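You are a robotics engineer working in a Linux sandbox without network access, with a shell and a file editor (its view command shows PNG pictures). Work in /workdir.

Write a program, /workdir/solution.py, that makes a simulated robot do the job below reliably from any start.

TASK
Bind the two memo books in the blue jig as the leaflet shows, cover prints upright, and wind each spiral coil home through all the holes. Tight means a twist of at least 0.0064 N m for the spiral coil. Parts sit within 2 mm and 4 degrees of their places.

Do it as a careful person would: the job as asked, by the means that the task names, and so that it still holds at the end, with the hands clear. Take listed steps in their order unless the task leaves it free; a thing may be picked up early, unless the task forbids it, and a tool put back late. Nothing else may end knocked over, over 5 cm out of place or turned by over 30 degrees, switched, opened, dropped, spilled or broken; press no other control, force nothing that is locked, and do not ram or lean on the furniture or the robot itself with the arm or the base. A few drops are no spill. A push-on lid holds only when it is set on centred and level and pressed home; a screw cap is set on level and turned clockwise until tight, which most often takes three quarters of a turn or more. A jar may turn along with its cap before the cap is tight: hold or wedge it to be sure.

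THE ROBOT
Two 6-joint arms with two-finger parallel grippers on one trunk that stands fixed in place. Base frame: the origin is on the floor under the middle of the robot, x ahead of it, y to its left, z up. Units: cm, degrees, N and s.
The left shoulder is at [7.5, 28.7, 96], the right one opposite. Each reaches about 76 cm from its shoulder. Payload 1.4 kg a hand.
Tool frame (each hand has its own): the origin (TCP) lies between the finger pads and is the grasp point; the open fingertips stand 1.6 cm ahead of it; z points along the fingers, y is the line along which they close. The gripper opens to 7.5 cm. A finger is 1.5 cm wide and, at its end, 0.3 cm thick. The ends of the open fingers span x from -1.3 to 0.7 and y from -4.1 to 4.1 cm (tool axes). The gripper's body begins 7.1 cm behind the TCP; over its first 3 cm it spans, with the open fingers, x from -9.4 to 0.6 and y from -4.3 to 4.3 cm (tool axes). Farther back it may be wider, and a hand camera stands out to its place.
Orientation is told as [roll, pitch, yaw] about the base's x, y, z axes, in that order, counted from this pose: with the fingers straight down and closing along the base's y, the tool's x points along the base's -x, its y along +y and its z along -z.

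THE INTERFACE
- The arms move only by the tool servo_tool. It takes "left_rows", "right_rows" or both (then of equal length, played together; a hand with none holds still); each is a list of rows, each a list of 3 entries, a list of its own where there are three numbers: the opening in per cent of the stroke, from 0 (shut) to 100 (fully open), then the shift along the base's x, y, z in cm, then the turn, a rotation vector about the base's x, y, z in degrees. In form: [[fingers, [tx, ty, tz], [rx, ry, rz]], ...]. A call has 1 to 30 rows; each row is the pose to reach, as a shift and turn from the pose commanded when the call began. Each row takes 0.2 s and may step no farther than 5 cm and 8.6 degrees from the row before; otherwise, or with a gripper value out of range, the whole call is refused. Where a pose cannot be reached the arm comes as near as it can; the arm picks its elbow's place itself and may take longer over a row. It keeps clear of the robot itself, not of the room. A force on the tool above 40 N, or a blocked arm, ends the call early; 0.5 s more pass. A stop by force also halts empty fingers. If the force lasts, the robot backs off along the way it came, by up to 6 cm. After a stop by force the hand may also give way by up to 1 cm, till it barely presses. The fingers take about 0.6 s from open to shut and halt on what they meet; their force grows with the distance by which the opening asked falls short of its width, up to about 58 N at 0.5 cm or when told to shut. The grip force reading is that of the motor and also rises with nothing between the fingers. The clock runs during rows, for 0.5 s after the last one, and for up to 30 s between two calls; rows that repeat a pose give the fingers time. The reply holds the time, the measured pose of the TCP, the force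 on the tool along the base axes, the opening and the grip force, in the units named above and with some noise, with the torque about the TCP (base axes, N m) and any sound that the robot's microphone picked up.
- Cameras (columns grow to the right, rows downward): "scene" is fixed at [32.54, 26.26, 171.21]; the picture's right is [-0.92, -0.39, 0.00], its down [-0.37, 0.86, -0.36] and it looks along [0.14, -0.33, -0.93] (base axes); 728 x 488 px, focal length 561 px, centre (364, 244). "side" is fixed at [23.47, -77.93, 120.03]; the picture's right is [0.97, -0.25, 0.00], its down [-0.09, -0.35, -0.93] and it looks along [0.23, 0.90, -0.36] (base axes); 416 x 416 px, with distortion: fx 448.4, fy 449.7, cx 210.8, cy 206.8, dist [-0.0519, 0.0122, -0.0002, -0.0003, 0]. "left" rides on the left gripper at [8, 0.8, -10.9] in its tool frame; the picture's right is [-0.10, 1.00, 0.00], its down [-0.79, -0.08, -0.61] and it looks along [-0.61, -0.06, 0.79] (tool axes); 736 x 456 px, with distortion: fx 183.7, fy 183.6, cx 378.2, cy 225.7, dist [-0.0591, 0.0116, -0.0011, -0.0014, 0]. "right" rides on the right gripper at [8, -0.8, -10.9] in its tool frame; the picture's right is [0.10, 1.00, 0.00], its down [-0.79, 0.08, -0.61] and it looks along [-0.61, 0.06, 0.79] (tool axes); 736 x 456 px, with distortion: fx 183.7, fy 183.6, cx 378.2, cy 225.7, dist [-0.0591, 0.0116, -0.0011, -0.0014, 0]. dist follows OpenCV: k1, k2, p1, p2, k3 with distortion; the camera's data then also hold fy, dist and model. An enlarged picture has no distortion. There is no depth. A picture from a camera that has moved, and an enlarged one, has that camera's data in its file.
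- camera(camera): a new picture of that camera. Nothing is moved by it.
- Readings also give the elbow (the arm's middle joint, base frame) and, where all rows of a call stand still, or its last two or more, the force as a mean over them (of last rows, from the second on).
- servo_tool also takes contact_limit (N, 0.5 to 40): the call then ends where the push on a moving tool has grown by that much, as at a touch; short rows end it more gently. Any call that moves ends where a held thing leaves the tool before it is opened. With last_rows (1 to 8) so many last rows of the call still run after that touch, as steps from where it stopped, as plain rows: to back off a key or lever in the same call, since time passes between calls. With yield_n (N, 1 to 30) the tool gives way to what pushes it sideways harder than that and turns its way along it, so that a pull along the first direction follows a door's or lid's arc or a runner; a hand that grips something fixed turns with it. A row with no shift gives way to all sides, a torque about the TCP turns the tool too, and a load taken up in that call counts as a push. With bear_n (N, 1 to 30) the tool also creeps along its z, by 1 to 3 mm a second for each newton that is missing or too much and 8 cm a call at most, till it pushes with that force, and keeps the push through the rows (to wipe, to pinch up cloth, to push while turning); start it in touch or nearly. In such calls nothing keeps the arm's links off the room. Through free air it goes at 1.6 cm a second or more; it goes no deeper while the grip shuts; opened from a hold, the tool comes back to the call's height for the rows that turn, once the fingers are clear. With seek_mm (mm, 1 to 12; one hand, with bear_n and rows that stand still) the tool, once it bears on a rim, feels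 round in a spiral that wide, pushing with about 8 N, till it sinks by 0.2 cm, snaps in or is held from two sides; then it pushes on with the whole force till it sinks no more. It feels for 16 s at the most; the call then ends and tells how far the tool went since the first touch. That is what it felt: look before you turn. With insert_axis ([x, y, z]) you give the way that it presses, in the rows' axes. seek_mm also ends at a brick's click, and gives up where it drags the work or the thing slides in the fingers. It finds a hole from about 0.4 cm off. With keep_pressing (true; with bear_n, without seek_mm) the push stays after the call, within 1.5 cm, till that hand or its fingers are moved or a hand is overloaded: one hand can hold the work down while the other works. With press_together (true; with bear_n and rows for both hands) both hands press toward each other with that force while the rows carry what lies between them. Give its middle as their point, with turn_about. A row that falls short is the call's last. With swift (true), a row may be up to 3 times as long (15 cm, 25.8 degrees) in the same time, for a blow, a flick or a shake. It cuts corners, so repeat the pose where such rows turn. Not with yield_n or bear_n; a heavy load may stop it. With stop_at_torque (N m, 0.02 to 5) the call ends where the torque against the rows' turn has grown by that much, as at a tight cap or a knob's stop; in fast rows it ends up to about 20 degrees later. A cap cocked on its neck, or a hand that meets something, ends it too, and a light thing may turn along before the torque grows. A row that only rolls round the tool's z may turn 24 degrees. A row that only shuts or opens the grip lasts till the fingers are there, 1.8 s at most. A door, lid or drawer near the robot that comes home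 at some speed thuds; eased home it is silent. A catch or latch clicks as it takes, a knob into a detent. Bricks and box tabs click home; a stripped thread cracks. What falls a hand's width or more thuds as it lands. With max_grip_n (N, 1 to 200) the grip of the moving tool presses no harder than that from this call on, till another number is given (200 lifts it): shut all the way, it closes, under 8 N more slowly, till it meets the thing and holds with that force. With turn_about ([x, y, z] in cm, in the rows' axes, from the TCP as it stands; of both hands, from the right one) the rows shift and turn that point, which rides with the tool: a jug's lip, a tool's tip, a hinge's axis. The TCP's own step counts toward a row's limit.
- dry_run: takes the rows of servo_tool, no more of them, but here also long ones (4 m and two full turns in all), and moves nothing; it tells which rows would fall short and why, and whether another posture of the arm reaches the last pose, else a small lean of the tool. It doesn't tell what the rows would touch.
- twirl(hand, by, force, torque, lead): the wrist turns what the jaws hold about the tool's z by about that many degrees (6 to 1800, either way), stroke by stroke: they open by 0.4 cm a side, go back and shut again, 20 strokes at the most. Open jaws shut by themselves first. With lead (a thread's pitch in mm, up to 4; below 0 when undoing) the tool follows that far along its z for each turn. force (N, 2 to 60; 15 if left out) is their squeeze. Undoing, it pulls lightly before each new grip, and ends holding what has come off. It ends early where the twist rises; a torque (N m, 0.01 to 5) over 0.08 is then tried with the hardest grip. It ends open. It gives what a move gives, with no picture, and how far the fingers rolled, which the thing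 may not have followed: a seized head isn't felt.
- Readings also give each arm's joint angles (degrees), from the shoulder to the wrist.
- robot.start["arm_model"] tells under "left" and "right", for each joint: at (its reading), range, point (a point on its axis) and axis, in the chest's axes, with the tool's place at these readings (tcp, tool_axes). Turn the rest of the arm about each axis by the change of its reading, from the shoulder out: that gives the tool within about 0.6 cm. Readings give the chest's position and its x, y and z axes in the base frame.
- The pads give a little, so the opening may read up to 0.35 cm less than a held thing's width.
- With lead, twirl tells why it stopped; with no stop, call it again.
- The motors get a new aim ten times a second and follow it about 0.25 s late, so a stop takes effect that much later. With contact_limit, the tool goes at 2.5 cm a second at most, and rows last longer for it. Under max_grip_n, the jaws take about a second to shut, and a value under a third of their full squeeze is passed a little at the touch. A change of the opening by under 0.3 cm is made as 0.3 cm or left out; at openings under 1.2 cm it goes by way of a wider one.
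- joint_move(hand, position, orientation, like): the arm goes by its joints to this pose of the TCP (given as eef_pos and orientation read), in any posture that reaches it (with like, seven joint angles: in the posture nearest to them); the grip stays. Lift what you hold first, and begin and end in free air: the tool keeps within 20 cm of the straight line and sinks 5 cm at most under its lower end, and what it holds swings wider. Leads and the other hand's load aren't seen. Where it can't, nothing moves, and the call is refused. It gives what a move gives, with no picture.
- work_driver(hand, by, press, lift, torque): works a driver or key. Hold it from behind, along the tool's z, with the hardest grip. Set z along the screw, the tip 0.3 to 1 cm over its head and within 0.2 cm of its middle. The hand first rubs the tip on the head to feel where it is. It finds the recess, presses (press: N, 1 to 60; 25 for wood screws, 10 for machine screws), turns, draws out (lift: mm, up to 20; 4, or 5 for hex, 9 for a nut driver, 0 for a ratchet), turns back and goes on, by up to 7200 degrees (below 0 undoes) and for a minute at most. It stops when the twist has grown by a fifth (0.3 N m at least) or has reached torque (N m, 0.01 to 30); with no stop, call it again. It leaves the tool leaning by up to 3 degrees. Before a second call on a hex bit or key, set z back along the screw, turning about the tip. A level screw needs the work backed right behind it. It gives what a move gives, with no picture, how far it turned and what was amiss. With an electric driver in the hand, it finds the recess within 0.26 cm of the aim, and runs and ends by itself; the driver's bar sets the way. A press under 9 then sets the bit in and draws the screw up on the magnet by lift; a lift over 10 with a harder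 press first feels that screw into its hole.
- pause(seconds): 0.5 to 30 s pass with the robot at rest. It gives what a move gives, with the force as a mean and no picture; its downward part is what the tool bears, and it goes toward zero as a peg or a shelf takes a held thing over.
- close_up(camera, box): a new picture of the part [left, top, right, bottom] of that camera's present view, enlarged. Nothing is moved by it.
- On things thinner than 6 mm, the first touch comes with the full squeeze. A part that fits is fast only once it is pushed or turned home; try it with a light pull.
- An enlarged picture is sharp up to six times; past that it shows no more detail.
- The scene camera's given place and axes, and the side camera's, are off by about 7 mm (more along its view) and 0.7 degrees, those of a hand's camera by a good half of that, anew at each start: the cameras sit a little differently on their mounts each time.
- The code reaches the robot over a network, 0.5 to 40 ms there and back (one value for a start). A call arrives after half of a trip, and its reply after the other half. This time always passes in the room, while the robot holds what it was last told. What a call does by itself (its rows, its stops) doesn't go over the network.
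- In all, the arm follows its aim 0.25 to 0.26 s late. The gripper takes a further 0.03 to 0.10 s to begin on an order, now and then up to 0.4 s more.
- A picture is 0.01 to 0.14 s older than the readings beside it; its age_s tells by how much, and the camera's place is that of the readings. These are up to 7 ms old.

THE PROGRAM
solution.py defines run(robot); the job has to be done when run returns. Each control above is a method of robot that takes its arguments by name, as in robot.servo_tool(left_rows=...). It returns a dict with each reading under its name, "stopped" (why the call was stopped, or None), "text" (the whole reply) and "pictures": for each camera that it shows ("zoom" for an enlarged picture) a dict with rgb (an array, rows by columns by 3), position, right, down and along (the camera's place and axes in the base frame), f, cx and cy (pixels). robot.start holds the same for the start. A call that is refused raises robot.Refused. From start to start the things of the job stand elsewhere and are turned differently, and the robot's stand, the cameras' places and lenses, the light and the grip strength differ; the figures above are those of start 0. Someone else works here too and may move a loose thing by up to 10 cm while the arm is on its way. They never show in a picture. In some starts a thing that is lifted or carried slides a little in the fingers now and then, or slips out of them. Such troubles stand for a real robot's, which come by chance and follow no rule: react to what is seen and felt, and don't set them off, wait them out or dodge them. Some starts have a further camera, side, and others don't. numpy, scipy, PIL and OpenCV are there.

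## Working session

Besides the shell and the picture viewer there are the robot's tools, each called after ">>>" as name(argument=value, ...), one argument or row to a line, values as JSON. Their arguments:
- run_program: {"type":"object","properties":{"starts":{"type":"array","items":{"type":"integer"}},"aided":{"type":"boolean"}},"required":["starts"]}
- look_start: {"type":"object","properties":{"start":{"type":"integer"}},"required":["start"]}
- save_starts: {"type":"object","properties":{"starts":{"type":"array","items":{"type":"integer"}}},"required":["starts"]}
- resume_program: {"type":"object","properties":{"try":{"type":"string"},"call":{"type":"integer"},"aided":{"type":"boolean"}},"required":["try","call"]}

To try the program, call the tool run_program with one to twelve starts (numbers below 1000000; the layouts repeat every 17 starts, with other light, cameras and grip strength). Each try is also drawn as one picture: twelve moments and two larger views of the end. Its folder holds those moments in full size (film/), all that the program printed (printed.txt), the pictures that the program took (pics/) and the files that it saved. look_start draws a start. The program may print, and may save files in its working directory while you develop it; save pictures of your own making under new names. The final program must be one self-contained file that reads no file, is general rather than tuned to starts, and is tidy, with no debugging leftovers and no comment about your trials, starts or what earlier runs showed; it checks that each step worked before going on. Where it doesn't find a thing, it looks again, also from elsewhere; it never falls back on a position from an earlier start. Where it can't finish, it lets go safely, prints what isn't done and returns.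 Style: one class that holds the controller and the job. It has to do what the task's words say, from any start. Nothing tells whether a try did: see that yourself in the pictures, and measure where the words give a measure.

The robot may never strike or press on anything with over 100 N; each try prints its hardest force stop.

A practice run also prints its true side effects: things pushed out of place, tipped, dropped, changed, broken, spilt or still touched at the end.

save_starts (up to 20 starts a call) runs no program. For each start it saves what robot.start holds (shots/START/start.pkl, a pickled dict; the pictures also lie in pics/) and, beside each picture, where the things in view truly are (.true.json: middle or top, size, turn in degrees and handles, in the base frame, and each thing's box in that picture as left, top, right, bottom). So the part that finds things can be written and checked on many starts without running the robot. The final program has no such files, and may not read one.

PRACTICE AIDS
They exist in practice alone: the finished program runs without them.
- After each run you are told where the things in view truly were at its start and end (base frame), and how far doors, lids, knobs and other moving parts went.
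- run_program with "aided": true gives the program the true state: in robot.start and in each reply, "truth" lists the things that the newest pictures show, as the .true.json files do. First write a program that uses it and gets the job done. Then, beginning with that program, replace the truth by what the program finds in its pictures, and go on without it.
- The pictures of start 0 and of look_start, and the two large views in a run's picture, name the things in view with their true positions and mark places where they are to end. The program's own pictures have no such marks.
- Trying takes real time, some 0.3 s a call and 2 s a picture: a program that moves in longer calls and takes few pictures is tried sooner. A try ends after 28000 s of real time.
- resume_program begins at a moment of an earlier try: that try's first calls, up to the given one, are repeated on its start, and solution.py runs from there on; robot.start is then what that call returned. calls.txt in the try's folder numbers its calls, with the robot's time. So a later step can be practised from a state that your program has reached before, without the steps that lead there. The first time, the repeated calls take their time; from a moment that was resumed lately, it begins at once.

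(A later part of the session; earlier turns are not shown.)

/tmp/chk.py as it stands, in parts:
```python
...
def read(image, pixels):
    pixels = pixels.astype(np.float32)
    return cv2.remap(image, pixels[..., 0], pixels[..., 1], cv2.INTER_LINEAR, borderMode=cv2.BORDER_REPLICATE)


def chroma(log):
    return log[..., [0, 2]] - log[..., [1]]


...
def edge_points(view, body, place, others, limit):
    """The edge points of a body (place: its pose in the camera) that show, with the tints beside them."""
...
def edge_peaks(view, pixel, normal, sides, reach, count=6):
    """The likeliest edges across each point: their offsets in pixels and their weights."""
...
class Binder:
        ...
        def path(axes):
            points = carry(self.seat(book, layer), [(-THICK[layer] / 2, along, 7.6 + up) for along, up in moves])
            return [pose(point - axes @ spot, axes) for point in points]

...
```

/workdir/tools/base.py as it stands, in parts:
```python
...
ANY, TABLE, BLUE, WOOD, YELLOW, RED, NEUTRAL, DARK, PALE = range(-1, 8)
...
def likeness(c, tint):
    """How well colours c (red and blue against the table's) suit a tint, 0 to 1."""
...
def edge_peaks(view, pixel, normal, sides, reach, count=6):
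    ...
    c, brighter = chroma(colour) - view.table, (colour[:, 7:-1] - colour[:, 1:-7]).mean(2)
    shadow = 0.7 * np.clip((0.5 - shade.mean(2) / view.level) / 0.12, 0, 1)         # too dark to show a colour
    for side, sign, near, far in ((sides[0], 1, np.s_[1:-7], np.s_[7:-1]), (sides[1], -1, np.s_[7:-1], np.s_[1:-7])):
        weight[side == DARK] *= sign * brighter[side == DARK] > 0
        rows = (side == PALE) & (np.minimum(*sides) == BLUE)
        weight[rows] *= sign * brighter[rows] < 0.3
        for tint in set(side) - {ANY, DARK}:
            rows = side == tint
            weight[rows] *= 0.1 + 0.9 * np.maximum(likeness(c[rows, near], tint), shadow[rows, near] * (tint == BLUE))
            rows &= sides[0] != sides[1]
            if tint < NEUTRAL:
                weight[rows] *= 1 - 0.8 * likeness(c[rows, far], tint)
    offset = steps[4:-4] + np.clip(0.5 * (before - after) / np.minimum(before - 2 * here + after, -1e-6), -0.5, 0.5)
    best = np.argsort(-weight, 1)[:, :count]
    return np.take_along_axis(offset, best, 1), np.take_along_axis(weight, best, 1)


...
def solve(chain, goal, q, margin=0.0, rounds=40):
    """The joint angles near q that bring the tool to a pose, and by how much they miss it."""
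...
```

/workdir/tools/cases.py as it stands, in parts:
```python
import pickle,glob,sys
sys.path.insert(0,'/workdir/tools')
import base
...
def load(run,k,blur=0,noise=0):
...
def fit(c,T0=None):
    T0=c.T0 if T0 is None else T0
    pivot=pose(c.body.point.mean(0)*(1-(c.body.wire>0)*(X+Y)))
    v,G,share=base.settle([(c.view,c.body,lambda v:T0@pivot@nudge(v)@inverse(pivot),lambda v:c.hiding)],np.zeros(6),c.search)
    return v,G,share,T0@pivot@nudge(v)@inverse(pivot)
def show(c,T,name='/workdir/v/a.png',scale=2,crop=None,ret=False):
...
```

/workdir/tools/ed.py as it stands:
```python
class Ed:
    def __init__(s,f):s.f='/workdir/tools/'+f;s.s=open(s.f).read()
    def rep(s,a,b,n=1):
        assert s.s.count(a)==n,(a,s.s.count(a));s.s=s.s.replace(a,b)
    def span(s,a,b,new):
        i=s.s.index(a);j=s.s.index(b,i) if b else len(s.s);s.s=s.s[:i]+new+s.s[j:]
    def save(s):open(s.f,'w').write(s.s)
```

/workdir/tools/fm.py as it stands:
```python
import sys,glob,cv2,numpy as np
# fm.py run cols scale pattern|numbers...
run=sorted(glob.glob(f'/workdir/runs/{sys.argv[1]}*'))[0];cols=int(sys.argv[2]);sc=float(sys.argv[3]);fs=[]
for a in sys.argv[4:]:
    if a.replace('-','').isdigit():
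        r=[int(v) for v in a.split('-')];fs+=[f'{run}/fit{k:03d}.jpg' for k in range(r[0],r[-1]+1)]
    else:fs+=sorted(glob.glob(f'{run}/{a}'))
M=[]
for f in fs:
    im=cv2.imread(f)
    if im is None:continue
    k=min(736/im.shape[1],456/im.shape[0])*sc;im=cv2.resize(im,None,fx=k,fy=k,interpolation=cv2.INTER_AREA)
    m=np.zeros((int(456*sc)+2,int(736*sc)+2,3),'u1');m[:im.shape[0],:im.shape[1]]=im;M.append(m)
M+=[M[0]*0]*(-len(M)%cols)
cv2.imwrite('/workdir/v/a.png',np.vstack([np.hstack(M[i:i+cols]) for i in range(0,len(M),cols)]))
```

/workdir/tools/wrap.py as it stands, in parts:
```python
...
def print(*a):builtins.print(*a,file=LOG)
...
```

```bash
cd /workdir; for r in 077_start101 077_start118; do echo "#### $r"; awk '/ruled block of the right/{f=1} f' runs/$r/log.txt | cut -c1-210 | head -48; done; grep "plan right" runs/077_start1{01,18,35}/log.txt
```

```text
#### 077_start101
== step laying the ruled block of the right book call 197 t=325.7
   plan right 2 0.1 [28, 1, 5] 0 -14
   travel right room 2.76 need 2.0 0 0 q [ 25.39   5.71 126.69  27.25  70.5  -36.71]
   fit100 r right rack [ 0.15  0.14 -0.07  0.03 -0.02  0.06] sd [0.01 0.01 0.02 0.12 0.1  0.06] share 0.91 surprise 1 
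   fit101 r right rack [-0.02  0.01 -0.01  0.1   0.   -0.03] sd [0.01 0.01 0.02 0.12 0.09 0.06] share 0.92 surprise 0 
   astride [-0.12 -0.16 -0.08  0.26 -0.19 -0.17]
== closing right call 205 t=338.3
   width 0.33 held [-0.12 -0.02 -0.1  -0.3   0.41 -0.03]
== lifted right call 207 t=343.5
   travel right room 1.43 need 1.16 0 0 q [ 33.83  42.02  74.44  37.42  73.02 -53.61]
   fit102 r jig [-0.04  0.15  0.24 -0.09 -0.21  0.07] sd [0.04 0.02 0.07 0.17 0.3  0.17] share 0.68 surprise 1 
   fit103 l jig [-0.01 -0.01  0.01  0.12  0.06 -0.09] sd [0.25 0.26 0.25 0.32 0.68 0.38] share 0.65 surprise 0 
   fit104 l right load [-0.05 -0.03  0.14 -0.5   0.25 -0.46] sd [0.11 0.15 0.13 0.31 0.27 0.2 ] share 0.98 surprise 1 
   fit105 l jig [ 0.03  0.05 -0.01  0.08 -0.01  0.06] sd [0.21 0.21 0.22 0.29 0.62 0.32] share 0.52 surprise 1 
   fit106 l right load [ 0.1   0.29  0.13  0.15 -0.15  0.25] sd [0.11 0.15 0.15 0.28 0.26 0.2 ] share 0.81 surprise 2 
   fit107 r jig [ 0.09  0.05 -0.   -0.08 -0.07 -0.01] sd [0.04 0.03 0.14 0.32 0.41 0.16] share 0.70 surprise 2 
   fit108 r right load [-0.03 -0.26 -0.21 -0.17 -0.33 -0.15] sd [0.08 0.36 0.58 3.41 0.63 0.35] share 0.90 surprise 9 
== over right call 213 t=349.9
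   fit109 r jig [ 0.03  0.06 -0.03 -0.08  0.11 -0.02] sd [0.05 0.03 0.12 0.33 0.33 0.23] share 0.73 surprise 1 
   fit110 r right load [-0.05 -0.    0.02 -0.02 -0.19 -0.15] sd [0.7  4.07 1.81 4.12 0.79 2.15] share 0.97 surprise 3 
   fit111 l jig [-0.03 -0.02 -0.    0.09 -0.   -0.06] sd [0.16 0.16 0.17 0.23 0.54 0.25] share 0.71 surprise 0 
   fit112 l right load [-0.02 -0.13  0.08  0.31 -0.05 -0.48] sd [0.87 1.32 1.04 2.01 1.58 1.6 ] share 0.30 surprise 2 BAD
   fit113 l jig [-0.01 -0.    0.02  0.04 -0.   -0.01] sd [0.16 0.16 0.17 0.23 0.54 0.25] share 0.72 surprise 0 
   fit114 l right load [-0.02 -0.13  0.09  0.36 -0.08 -0.5 ] sd [1.06 1.6  1.25 2.37 1.83 1.94] share 0.30 surprise 2 BAD
   fit115 l jig [-0.01  0.    0.01  0.02 -0.01  0.01] sd [0.16 0.16 0.17 0.23 0.55 0.25] share 0.74 surprise 0 
   fit116 l right load [-0.02 -0.12  0.1   0.3  -0.12 -0.52] sd [1.01 1.52 1.19 2.27 1.76 1.84] share 0.29 surprise 2 BAD
   TROUBLE the right hand's load isn't to be seen
   travel left room 6.89 need 2.0 0 0 q [  0.86 -20.06 118.16  53.65  65.06 -36.13]
   travel right room 1.19 need 0.15 0 0 q [ 42.43  -6.59 108.72  41.7   89.92   3.28]
   travel right room 1.43 need 1.28 0 0 q [ 33.76  41.7   74.69  37.2   72.34 -54.19]
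   fit117 r jig [0.   0.03 0.07 0.05 0.04 0.02] sd [0.04 0.02 0.07 0.17 0.29 0.17] share 0.68 surprise 0 
   fit118 l jig [ 0.01 -0.02  0.03  0.08 -0.02 -0.07] sd [0.25 0.26 0.25 0.32 0.67 0.38] share 0.60 surprise 0 
   fit119 l right load [-0.03 -0.1  -0.23  0.24 -0.03 -0.03] sd [0.1  0.14 0.13 0.25 0.23 0.19] share 0.97 surprise 0 
   fit120 l jig [ 0.01  0.   -0.    0.11 -0.02 -0.06] sd [0.18 0.19 0.19 0.26 0.6  0.28] share 0.56 surprise 0 
   fit121 l right load [ 0.11  0.27  0.11  0.15 -0.12  0.16] sd [0.11 0.15 0.15 0.3  0.25 0.2 ] share 0.76 surprise 2 
   fit122 r jig [ 0.07 -0.    0.01 -0.07  0.08 -0.02] sd [0.04 0.03 0.13 0.29 0.38 0.19] share 0.77 surprise 1 
   fit123 r right load [ 0.01 -0.27 -0.25 -0.16 -0.1  -0.09] sd [0.08 0.37 0.61 3.31 0.63 0.32] share 0.96 surprise 8 
== over right call 230 t=373.6
   fit124 r jig [ 0.04 -0.01 -0.03 -0.07  0.14  0.01] sd [0.05 0.03 0.12 0.33 0.34 0.22] share 0.76 surprise 1 
   fit125 r right load [-0.02 -0.    0.01 -0.02 -0.05 -0.03] sd [0.67 3.97 2.02 4.19 0.79 1.87] share 0.97 surprise 0 
   fit126 l jig [-0.02 -0.02  0.02 -0.01 -0.02 -0.04] sd [0.16 0.16 0.17 0.23 0.53 0.25] share 0.73 surprise 0 
   fit127 l right load [-0.03 -0.13  0.06  0.22  0.14 -0.17] sd [0.25 0.38 0.42 0.92 0.74 0.44] share 0.33 surprise 1 BAD
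   fit128 l jig [-0.01 -0.   -0.    0.06 -0.04 -0.02] sd [0.16 0.16 0.17 0.23 0.54 0.25] share 0.76 surprise 0 
   fit129 l right load [-0.02 -0.15  0.03  0.24  0.08 -0.19] sd [0.26 0.4  0.46 1.   0.79 0.47] share 0.36 surprise 0 BAD
   fit130 l jig [-0.01  0.   -0.01  0.05 -0.03 -0.01] sd [0.16 0.16 0.17 0.23 0.54 0.25] share 0.74 surprise 0 
   fit131 l right load [-0.02 -0.15  0.02  0.21  0.1  -0.22] sd [0.27 0.4  0.46 0.99 0.79 0.47] share 0.30 surprise 1 BAD
   TROUBLE the right hand's load isn't to be seen
   travel left room 6.89 need 2.0 0 0 q [  0.94 -19.97 117.92  53.83  65.1  -36.18]
#### 077_start118
== step laying the ruled block of the right book call 195 t=322.8
   plan right 2 0.04 [28, 1, 5] 0 -14
   travel right room 2.76 need 2.0 0 0 q [ 25.84   5.12 127.29  26.93  70.93 -35.8 ]
   fit96 r right rack [-0.14  0.04 -0.05 -0.05  0.11 -0.06] sd [0.01 0.01 0.02 0.12 0.09 0.06] share 0.95 surprise 0 
   fit97 r right rack [-0.01  0.02 -0.01  0.    0.02 -0.  ] sd [0.01 0.01 0.02 0.11 0.09 0.06] share 0.95 surprise 0 
   astride [-0.11 -0.05 -0.08  0.31 -0.18 -0.26]
== closing right call 203 t=335.7
   width 0.34 held [-0.03 -0.01 -0.1   0.02  0.22 -0.09]
== lifted right call 205 t=340.9
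   travel right room 1.43 need 1.28 0 0 q [ 34.08  41.68  75.1   37.18  73.47 -53.31]
   call 206 servo_tool STOP stopped in row 7 (right hand): the held thing left the tool; the commanded pose is now the measured one  position: [-0.01, -0.01, 96.01]
chest axes: [[1.0, 0.0, 0.0], [0.0, 1.0, 0.0], [0.0, 0.0, 1.0]]
stopped in row 7 (right hand): the held thing left the tool; the commanded pose is now the measured one
   call 206 servo_tool SHORT stopped in row 7 (right hand): the held thing left the tool; the commanded pose is now the measured one
   TROUBLE the right arm didn't get through a move
   travel left room 7.24 need 2.0 0 0 q [  1.46 -20.73 118.92  53.11  65.7  -35.06]
   travel right room 8.67 need 2.0 0 0 q [ 41.75  -6.53 108.5   41.95  89.1    2.23]
   travel right room 10.38 need 2.0 0 0 q [42.05 15.79 78.56 79.79 95.14 43.4 ]
   fit98 r jig [-0.11 -0.26 -0.28 -0.36  0.23 -0.09] sd [0.19 0.07 0.22 0.81 2.31 0.73] share 0.55 surprise 0 
   seek right rack 0.64 31.94 -12.86 -27
   fit99 r right rack [ 0.22  0.14 -0.43  0.07 -0.66  3.77] sd [0.02 0.01 0.06 0.23 0.22 0.15] share 0.36 surprise 7 
   travel right room 10.08 need 2.0 0 0 q [ 41.82  -6.67 108.79  41.8   89.26   2.29]
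   plan right 2 0.02 [28, 1, 5] 0 -14
   travel right room 2.76 need 2.0 0 0 q [ 31.67  -0.35 133.44  24.51  73.41 -29.99]
   fit100 r right rack [-0.14  0.29 -0.01  0.    1.32  0.47] sd [0.01 0.03 0.04 0.17 0.18 0.11] share 0.30 surprise 8 BAD
   TROUBLE the right rack isn't as it was
   travel left room 7.25 need 2.0 0 0 q [  1.49 -20.75 118.94  53.09  65.72 -35.07]
   travel right room 5.6 need 2.0 0 0 q [ 41.77  -6.69 108.7   41.85  89.19   2.26]
   travel right room 10.23 need 2.0 0 0 q [42.1  15.73 78.77 79.66 95.24 43.43]
   fit101 r jig [-0.13 -0.21 -0.24 -0.26  0.25 -0.14] sd [0.19 0.07 0.22 0.79 2.29 0.73] share 0.55 surprise 0 
   seek right rack 0.63 31.93 -12.91 -27
   fit102 r right rack [ 0.23  0.14 -0.36 -0.02 -0.64  3.72] sd [0.02 0.01 0.06 0.23 0.22 0.15] share 0.36 surprise 6 
   travel right room 10.11 need 2.0 0 0 q [ 41.86  -6.7  108.88  41.75  89.31   2.32]
   plan right 2 0.01 [28, 1, 5] 0 -14
   travel right room 2.76 need 2.0 0 0 q [ 31.7   -0.35 133.43  24.54  73.5  -29.94]
   fit103 r right rack [-0.13  0.29 -0.    0.    1.28  0.64] sd [0.02 0.03 0.05 0.2  0.18 0.11] share 0.29 surprise 8 BAD
   TROUBLE the right rack isn't as it was
   travel left room 7.25 need 2.0 0 0 q [  1.51 -20.76 118.97  53.06  65.74 -35.06]
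   travel right room 5.59 need 2.0 0 0 q [ 41.81  -6.73 108.81  41.79  89.24   2.28]
   travel right room 10.26 need 2.0 0 0 q [42.14 15.71 78.89 79.6  95.3  43.45]
   fit104 r jig [-0.11 -0.18 -0.23 -0.18  0.28 -0.23] sd [0.19 0.07 0.23 0.81 2.29 0.73] share 0.54 surprise 0 
   seek right rack 0.63 31.92 -12.93 -27
   fit105 r right rack [ 0.24  0.12 -0.3  -0.04 -0.68  3.76] sd [0.02 0.01 0.06 0.22 0.21 0.15] share 0.36 surprise 6 
   travel right room 10.13 need 2.0 0 0 q [ 41.89  -6.72 108.96  41.7   89.35   2.35]
   plan right 2 0.01 [28, 1, 5] 0 -14
   travel right room 2.76 need 2.0 0 0 q [ 31.72  -0.37 133.44  24.59  73.55 -29.97]
   fit106 r right rack [-0.15  0.32 -0.03  0.09  1.45  0.5 ] sd [0.01 0.03 0.04 0.18 0.17 0.11] share 0.29 surprise 10 BAD
   TROUBLE the right rack isn't as it was
runs/077_start101/log.txt:   plan right 0 0.08 [28, 1, 5] 0 -14
runs/077_start101/log.txt:   plan right 1 0.1 [28, 1, 5] 0 -14
runs/077_start101/log.txt:   plan right 2 0.1 [28, 1, 5] 0 -14
runs/077_start118/log.txt:   plan right 0 0.08 [28, 1, 5] 0 -14
runs/077_start118/log.txt:   plan right 1 0.1 [28, 1, 5] 0 -14
runs/077_start118/log.txt:   plan right 2 0.04 [28, 1, 5] 0 -14
runs/077_start118/log.txt:   plan right 2 0.02 [28, 1, 5] 0 -14
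runs/077_start118/log.txt:   plan right 2 0.01 [28, 1, 5] 0 -14
runs/077_start118/log.txt:   plan right 2 0.01 [28, 1, 5] 0 -14
runs/077_start135/log.txt:   plan right 0 0.07 [28, 1, 5] 0 -14
runs/077_start135/log.txt:   plan right 1 0.07 [28, 1, 5] 0 -14
runs/077_start135/log.txt:   plan right 2 0.07 [28, 1, 5] 0 -14
```

```bash
cd /workdir; python3 tools/fm.py 077_start101 2 0.9 104 106 112 127; cp v/a.png v/b.png; python3 tools/fm.py 077_start118 2 0.9 97-100
```

```text
(no output)
```

View /workdir/v/b.png

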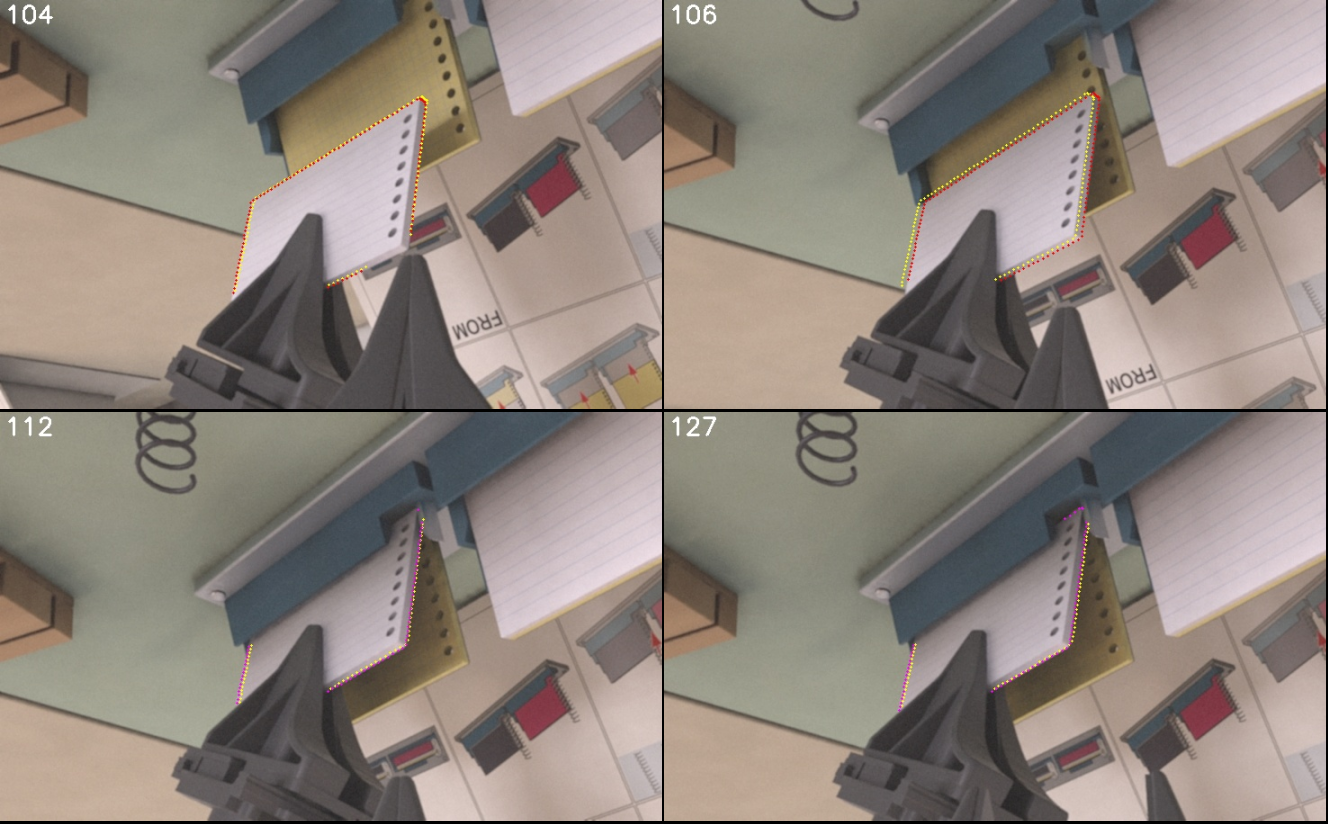

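View /workdir/v/a.png

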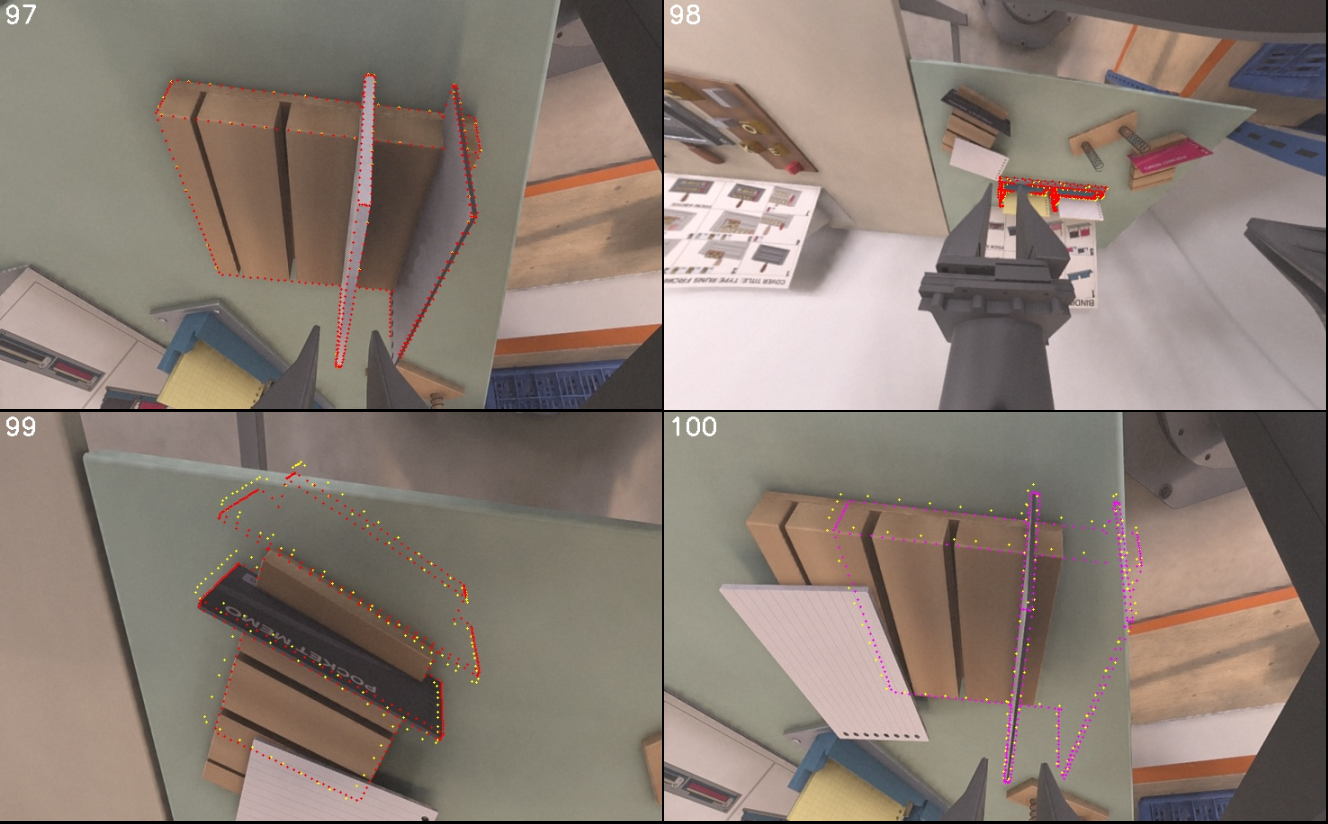

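```bash
cd /workdir/tools; export OMP_NUM_THREADS=1 OPENBLAS_NUM_THREADS=1; cat > /tmp/t.py <<'EOF'
import sys;sys.path.insert(0,'/workdir/tools')
from cases import *
ims=[]
for run,k in(('077_start101',112),('077_start101',106)):
    c=load(run,k);v,G,share,T=fit(c);print(v,share,c.view.table,c.view.grain,c.view.level)
    point,pixel,normal,sides=base.edge_points(c.view,c.body,T,c.hiding,450)
    off,w=base.edge_peaks(c.view,pixel,normal,sides,6);tot=(w*np.exp(-.5*(off/.9)**2)).sum(1)
    if k==112:
      for i in range(0,len(point),5):
        line=pixel[i]+np.arange(-6,7,3.)[:,None]*normal[i];col=read(c.view.soft,line[None])[0]
        print(point[i],sides[0][i],sides[1][i],'%.2f'%tot[i],off[i,:2],w[i,:2],(chroma(np.log(col))-c.view.table)[[1,3]].ravel(),col.mean(1).round())
    lo=(pixel.min(0)-25).astype(int).clip(0);ims.append(show(c,T,scale=3,crop=(*lo,*(lo+260)),ret=True))
h=min(i.shape[0] for i in ims);cv2.imwrite('/workdir/v/a.png',np.hstack([i[:h] for i in ims])[...,::-1])
EOF
python3 /tmp/t.py
```

```text
[-0.02 -0.13  0.08  0.31 -0.05 -0.48] 0.30158730158730157 [ 0.   -0.14] 2.218997 118.52672
[-0.2  -6.35  1.59] 7 1 0.29 [ 0.01 -5.5 ] [0.29 0.  ] [ 0.1   0.13 -0.11  0.2 ] [108. 101.  74.  50.  86.]
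[-0.2  -6.35  2.82] 7 -1 0.25 [ 0.19 -6.5 ] [0.26 0.  ] [0.09 0.14 0.01 0.01] [139. 139. 134. 132. 132.]
[-0.2  -6.35  4.05] 7 -1 0.51 [ 0.03 -5.5 ] [0.51 0.  ] [0.09 0.15 0.01 0.02] [157. 159. 146. 137. 137.]
[-0.2  -6.35  5.27] 7 -1 0.19 [-3.65  1.09] [0.81 0.4 ] [0.07 0.16 0.   0.02] [ 57. 116. 156. 140. 140.]
[0.2  2.06 7.6 ] 7 3 0.09 [ 0.05 -6.5 ] [0.09 0.  ] [ 0.09  0.2   0.14 -0.06] [121. 115.  82.  51.  52.]
[0.2  3.65 7.6 ] 7 3 0.10 [ 0.1 -6.5] [0.1 0. ] [ 0.09  0.19  0.14 -0.02] [158. 154.  99.  43.  46.]
[0.2  5.24 7.6 ] 7 3 0.11 [-0.06 -6.5 ] [0.11 0.  ] [ 0.11  0.17  0.16 -0.07] [174. 173. 108.  49.  50.]
[0.2  6.35 0.86] 3 7 0.07 [ 0.16 -6.49] [0.07 0.01] [0.05 0.15 0.07 0.17] [88. 85. 66. 48. 61.]
[0.2  6.35 2.08] 3 7 0.07 [-0.44 -6.49] [0.08 0.05] [0.12 0.03 0.08 0.17] [41. 38. 65. 84. 90.]
[0.2  6.35 3.31] 3 7 0.08 [-0.3 -5.5] [0.09 0.  ] [ 0.15 -0.02  0.09  0.16] [ 49.  47.  75.  95. 101.]
[0.2  6.35 4.54] 3 7 0.11 [-0.28 -5.5 ] [0.12 0.  ] [ 0.17 -0.08  0.1   0.18] [ 51.  50.  83. 106. 116.]
[0.2  6.35 5.76] 3 7 0.10 [-0.09 -5.5 ] [0.1 0. ] [ 0.18 -0.05  0.09  0.18] [ 49.  50.  88. 125. 129.]
[0.2  6.35 6.99] 3 7 0.16 [-0.06 -5.5 ] [0.16 0.  ] [ 0.19 -0.12  0.1   0.18] [ 54.  54.  94. 135. 137.]
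[ 0.1   0.29  0.13  0.15 -0.15  0.25] 0.808695652173913 [ 0.   -0.14] 2.1822639 121.539276
```

View /workdir/v/a.png

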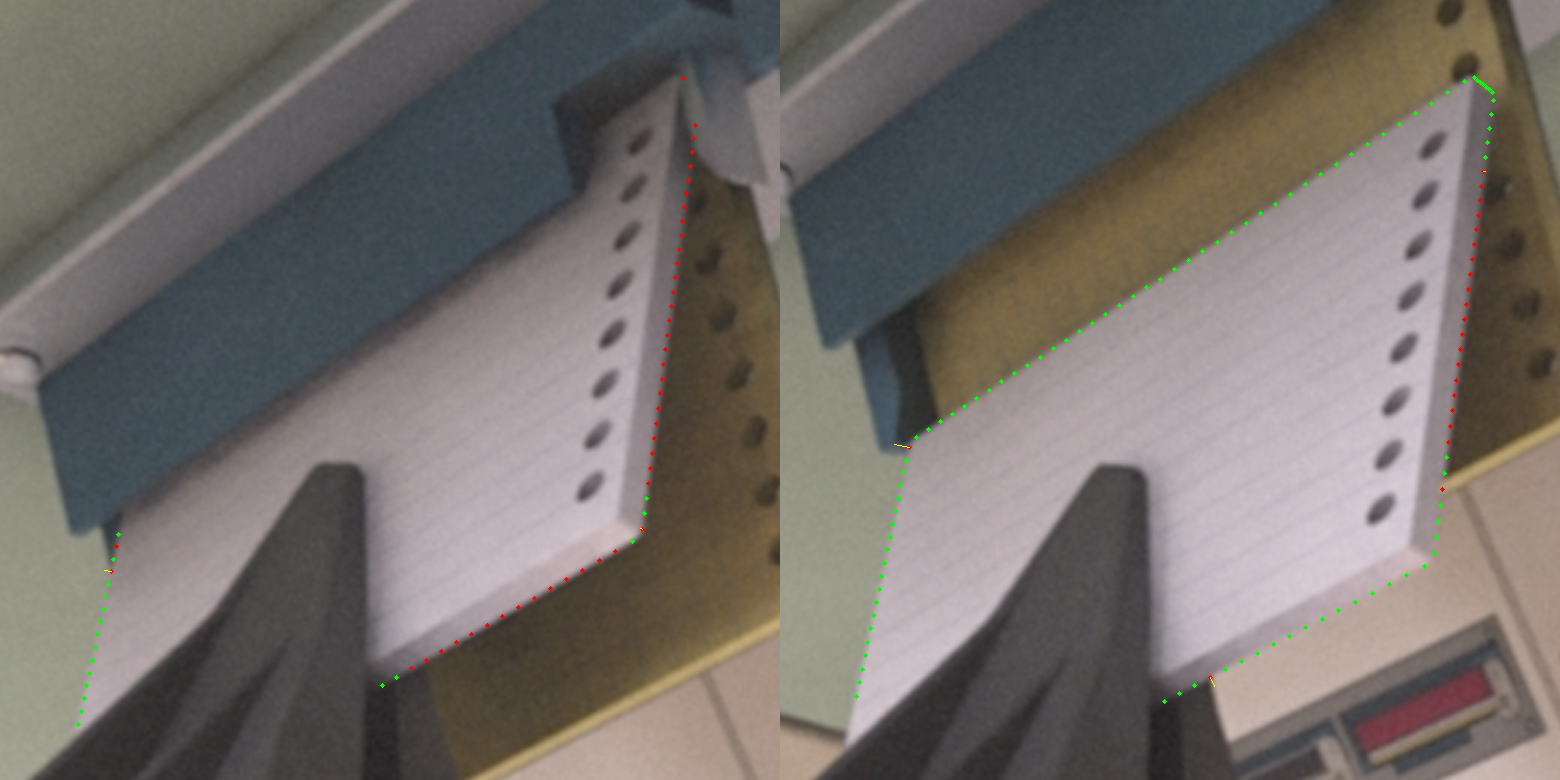

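```bash
cd /workdir/tools; export OMP_NUM_THREADS=1 OPENBLAS_NUM_THREADS=1; cat > t_cmp.py <<'EOF'
# t_cmp.py oldbase N runprefixes [name filter]: compare fits of saved cases under an older base and the current one
import sys,importlib,random,os
from cases import *
import cases
from multiprocessing import Pool
old=importlib.import_module(sys.argv[1]);N=int(sys.argv[2]);flt=sys.argv[4] if sys.argv[4:] else ''
fs=sorted(f for p in sys.argv[3].split(',') for f in glob.glob(f'/workdir/runs/{p}*/case*.pkl'));random.Random(0).shuffle(fs)
def one(f):
    run=f.split('/')[-2];k=int(f.split('case')[-1][:-4])
    if flt and flt not in pickle.load(open(f,'rb'))[-1]:return None
    c=load(run,k);cases.base=old;a=fit(c);cases.base=sys.modules['base'];b=fit(c)
    d=b[0]-a[0];return run,k,c.name,a[2],b[2],float(np.sqrt(d@np.linalg.solve(np.linalg.inv(a[1]+np.eye(6)*.05)+np.diag(np.square([.03]*3+[.2]*3)),d))),d
with Pool(2) as p:R=[r for r in p.map(one,fs[:N],20) if r]
for n in sorted({r[2] for r in R}):
    S=[r for r in R if r[2]==n];print(f'{n:14s} n={len(S):4d} share {np.mean([r[3] for r in S]):.3f} -> {np.mean([r[4] for r in S]):.3f}  <.5: {sum(r[3]<.5 for r in S)} -> {sum(r[4]<.5 for r in S)} moved {sum(r[5]>2.5 for r in S)}')
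for r in sorted(R,key=lambda r:-r[5])[:12]:
    if r[5]>2:print(r[0],r[1],r[2],'%.2f %.2f %.1f'%r[3:6],r[6])
EOF
python3 - <<'EOF'
from ed import Ed
e=Ed('base.py')
e.rep("""            weight[rows] *= 0.1 + 0.9 * np.maximum(likeness(c[rows, near], tint), shadow[rows, near] * (tint == BLUE))
""","""            behind = (tint == BLUE) | (tint == YELLOW) & (np.maximum(*sides)[rows, None] == PALE)
            weight[rows] *= 0.1 + 0.9 * np.maximum(likeness(c[rows, near], tint), shadow[rows, near] * behind)
""")
e.save()
EOF
python3 /tmp/t.py | grep -v "^\[.*\] [0-9-]* [0-9-]* [0-9.]* \["; time python3 t_cmp.py base_v4 1500 077 ""
```

```text
[-0.02 -0.12  0.08  0.34 -0.07 -0.49] 0.9047619047619048 [ 0.   -0.14] 2.218997 118.52672
[ 0.1   0.3   0.13  0.15 -0.16  0.24] 0.9739130434782609 [ 0.   -0.14] 2.1822639 121.539276
coil           n=  12 share 0.784 -> 0.784  <.5: 0 -> 0 moved 0
jig            n= 405 share 0.702 -> 0.702  <.5: 10 -> 10 moved 0
left coil      n=  18 share 0.690 -> 0.690  <.5: 0 -> 0 moved 0
left load      n= 120 share 0.865 -> 0.871  <.5: 1 -> 1 moved 0
left rack      n=  39 share 0.808 -> 0.808  <.5: 0 -> 0 moved 0
left sheet     n=  51 share 0.950 -> 0.950  <.5: 0 -> 0 moved 0
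other          n=  20 share 0.771 -> 0.771  <.5: 0 -> 0 moved 0
peg board      n=  17 share 0.918 -> 0.918  <.5: 0 -> 0 moved 0
right coil     n=  18 share 0.625 -> 0.625  <.5: 0 -> 0 moved 0
right load     n= 139 share 0.780 -> 0.893  <.5: 25 -> 1 moved 0
right rack     n=  45 share 0.807 -> 0.808  <.5: 6 -> 6 moved 0
right sheet    n=  50 share 0.814 -> 0.814  <.5: 1 -> 1 moved 0
real	0m56.702s
user	1m49.090s
sys	0m2.177s
```

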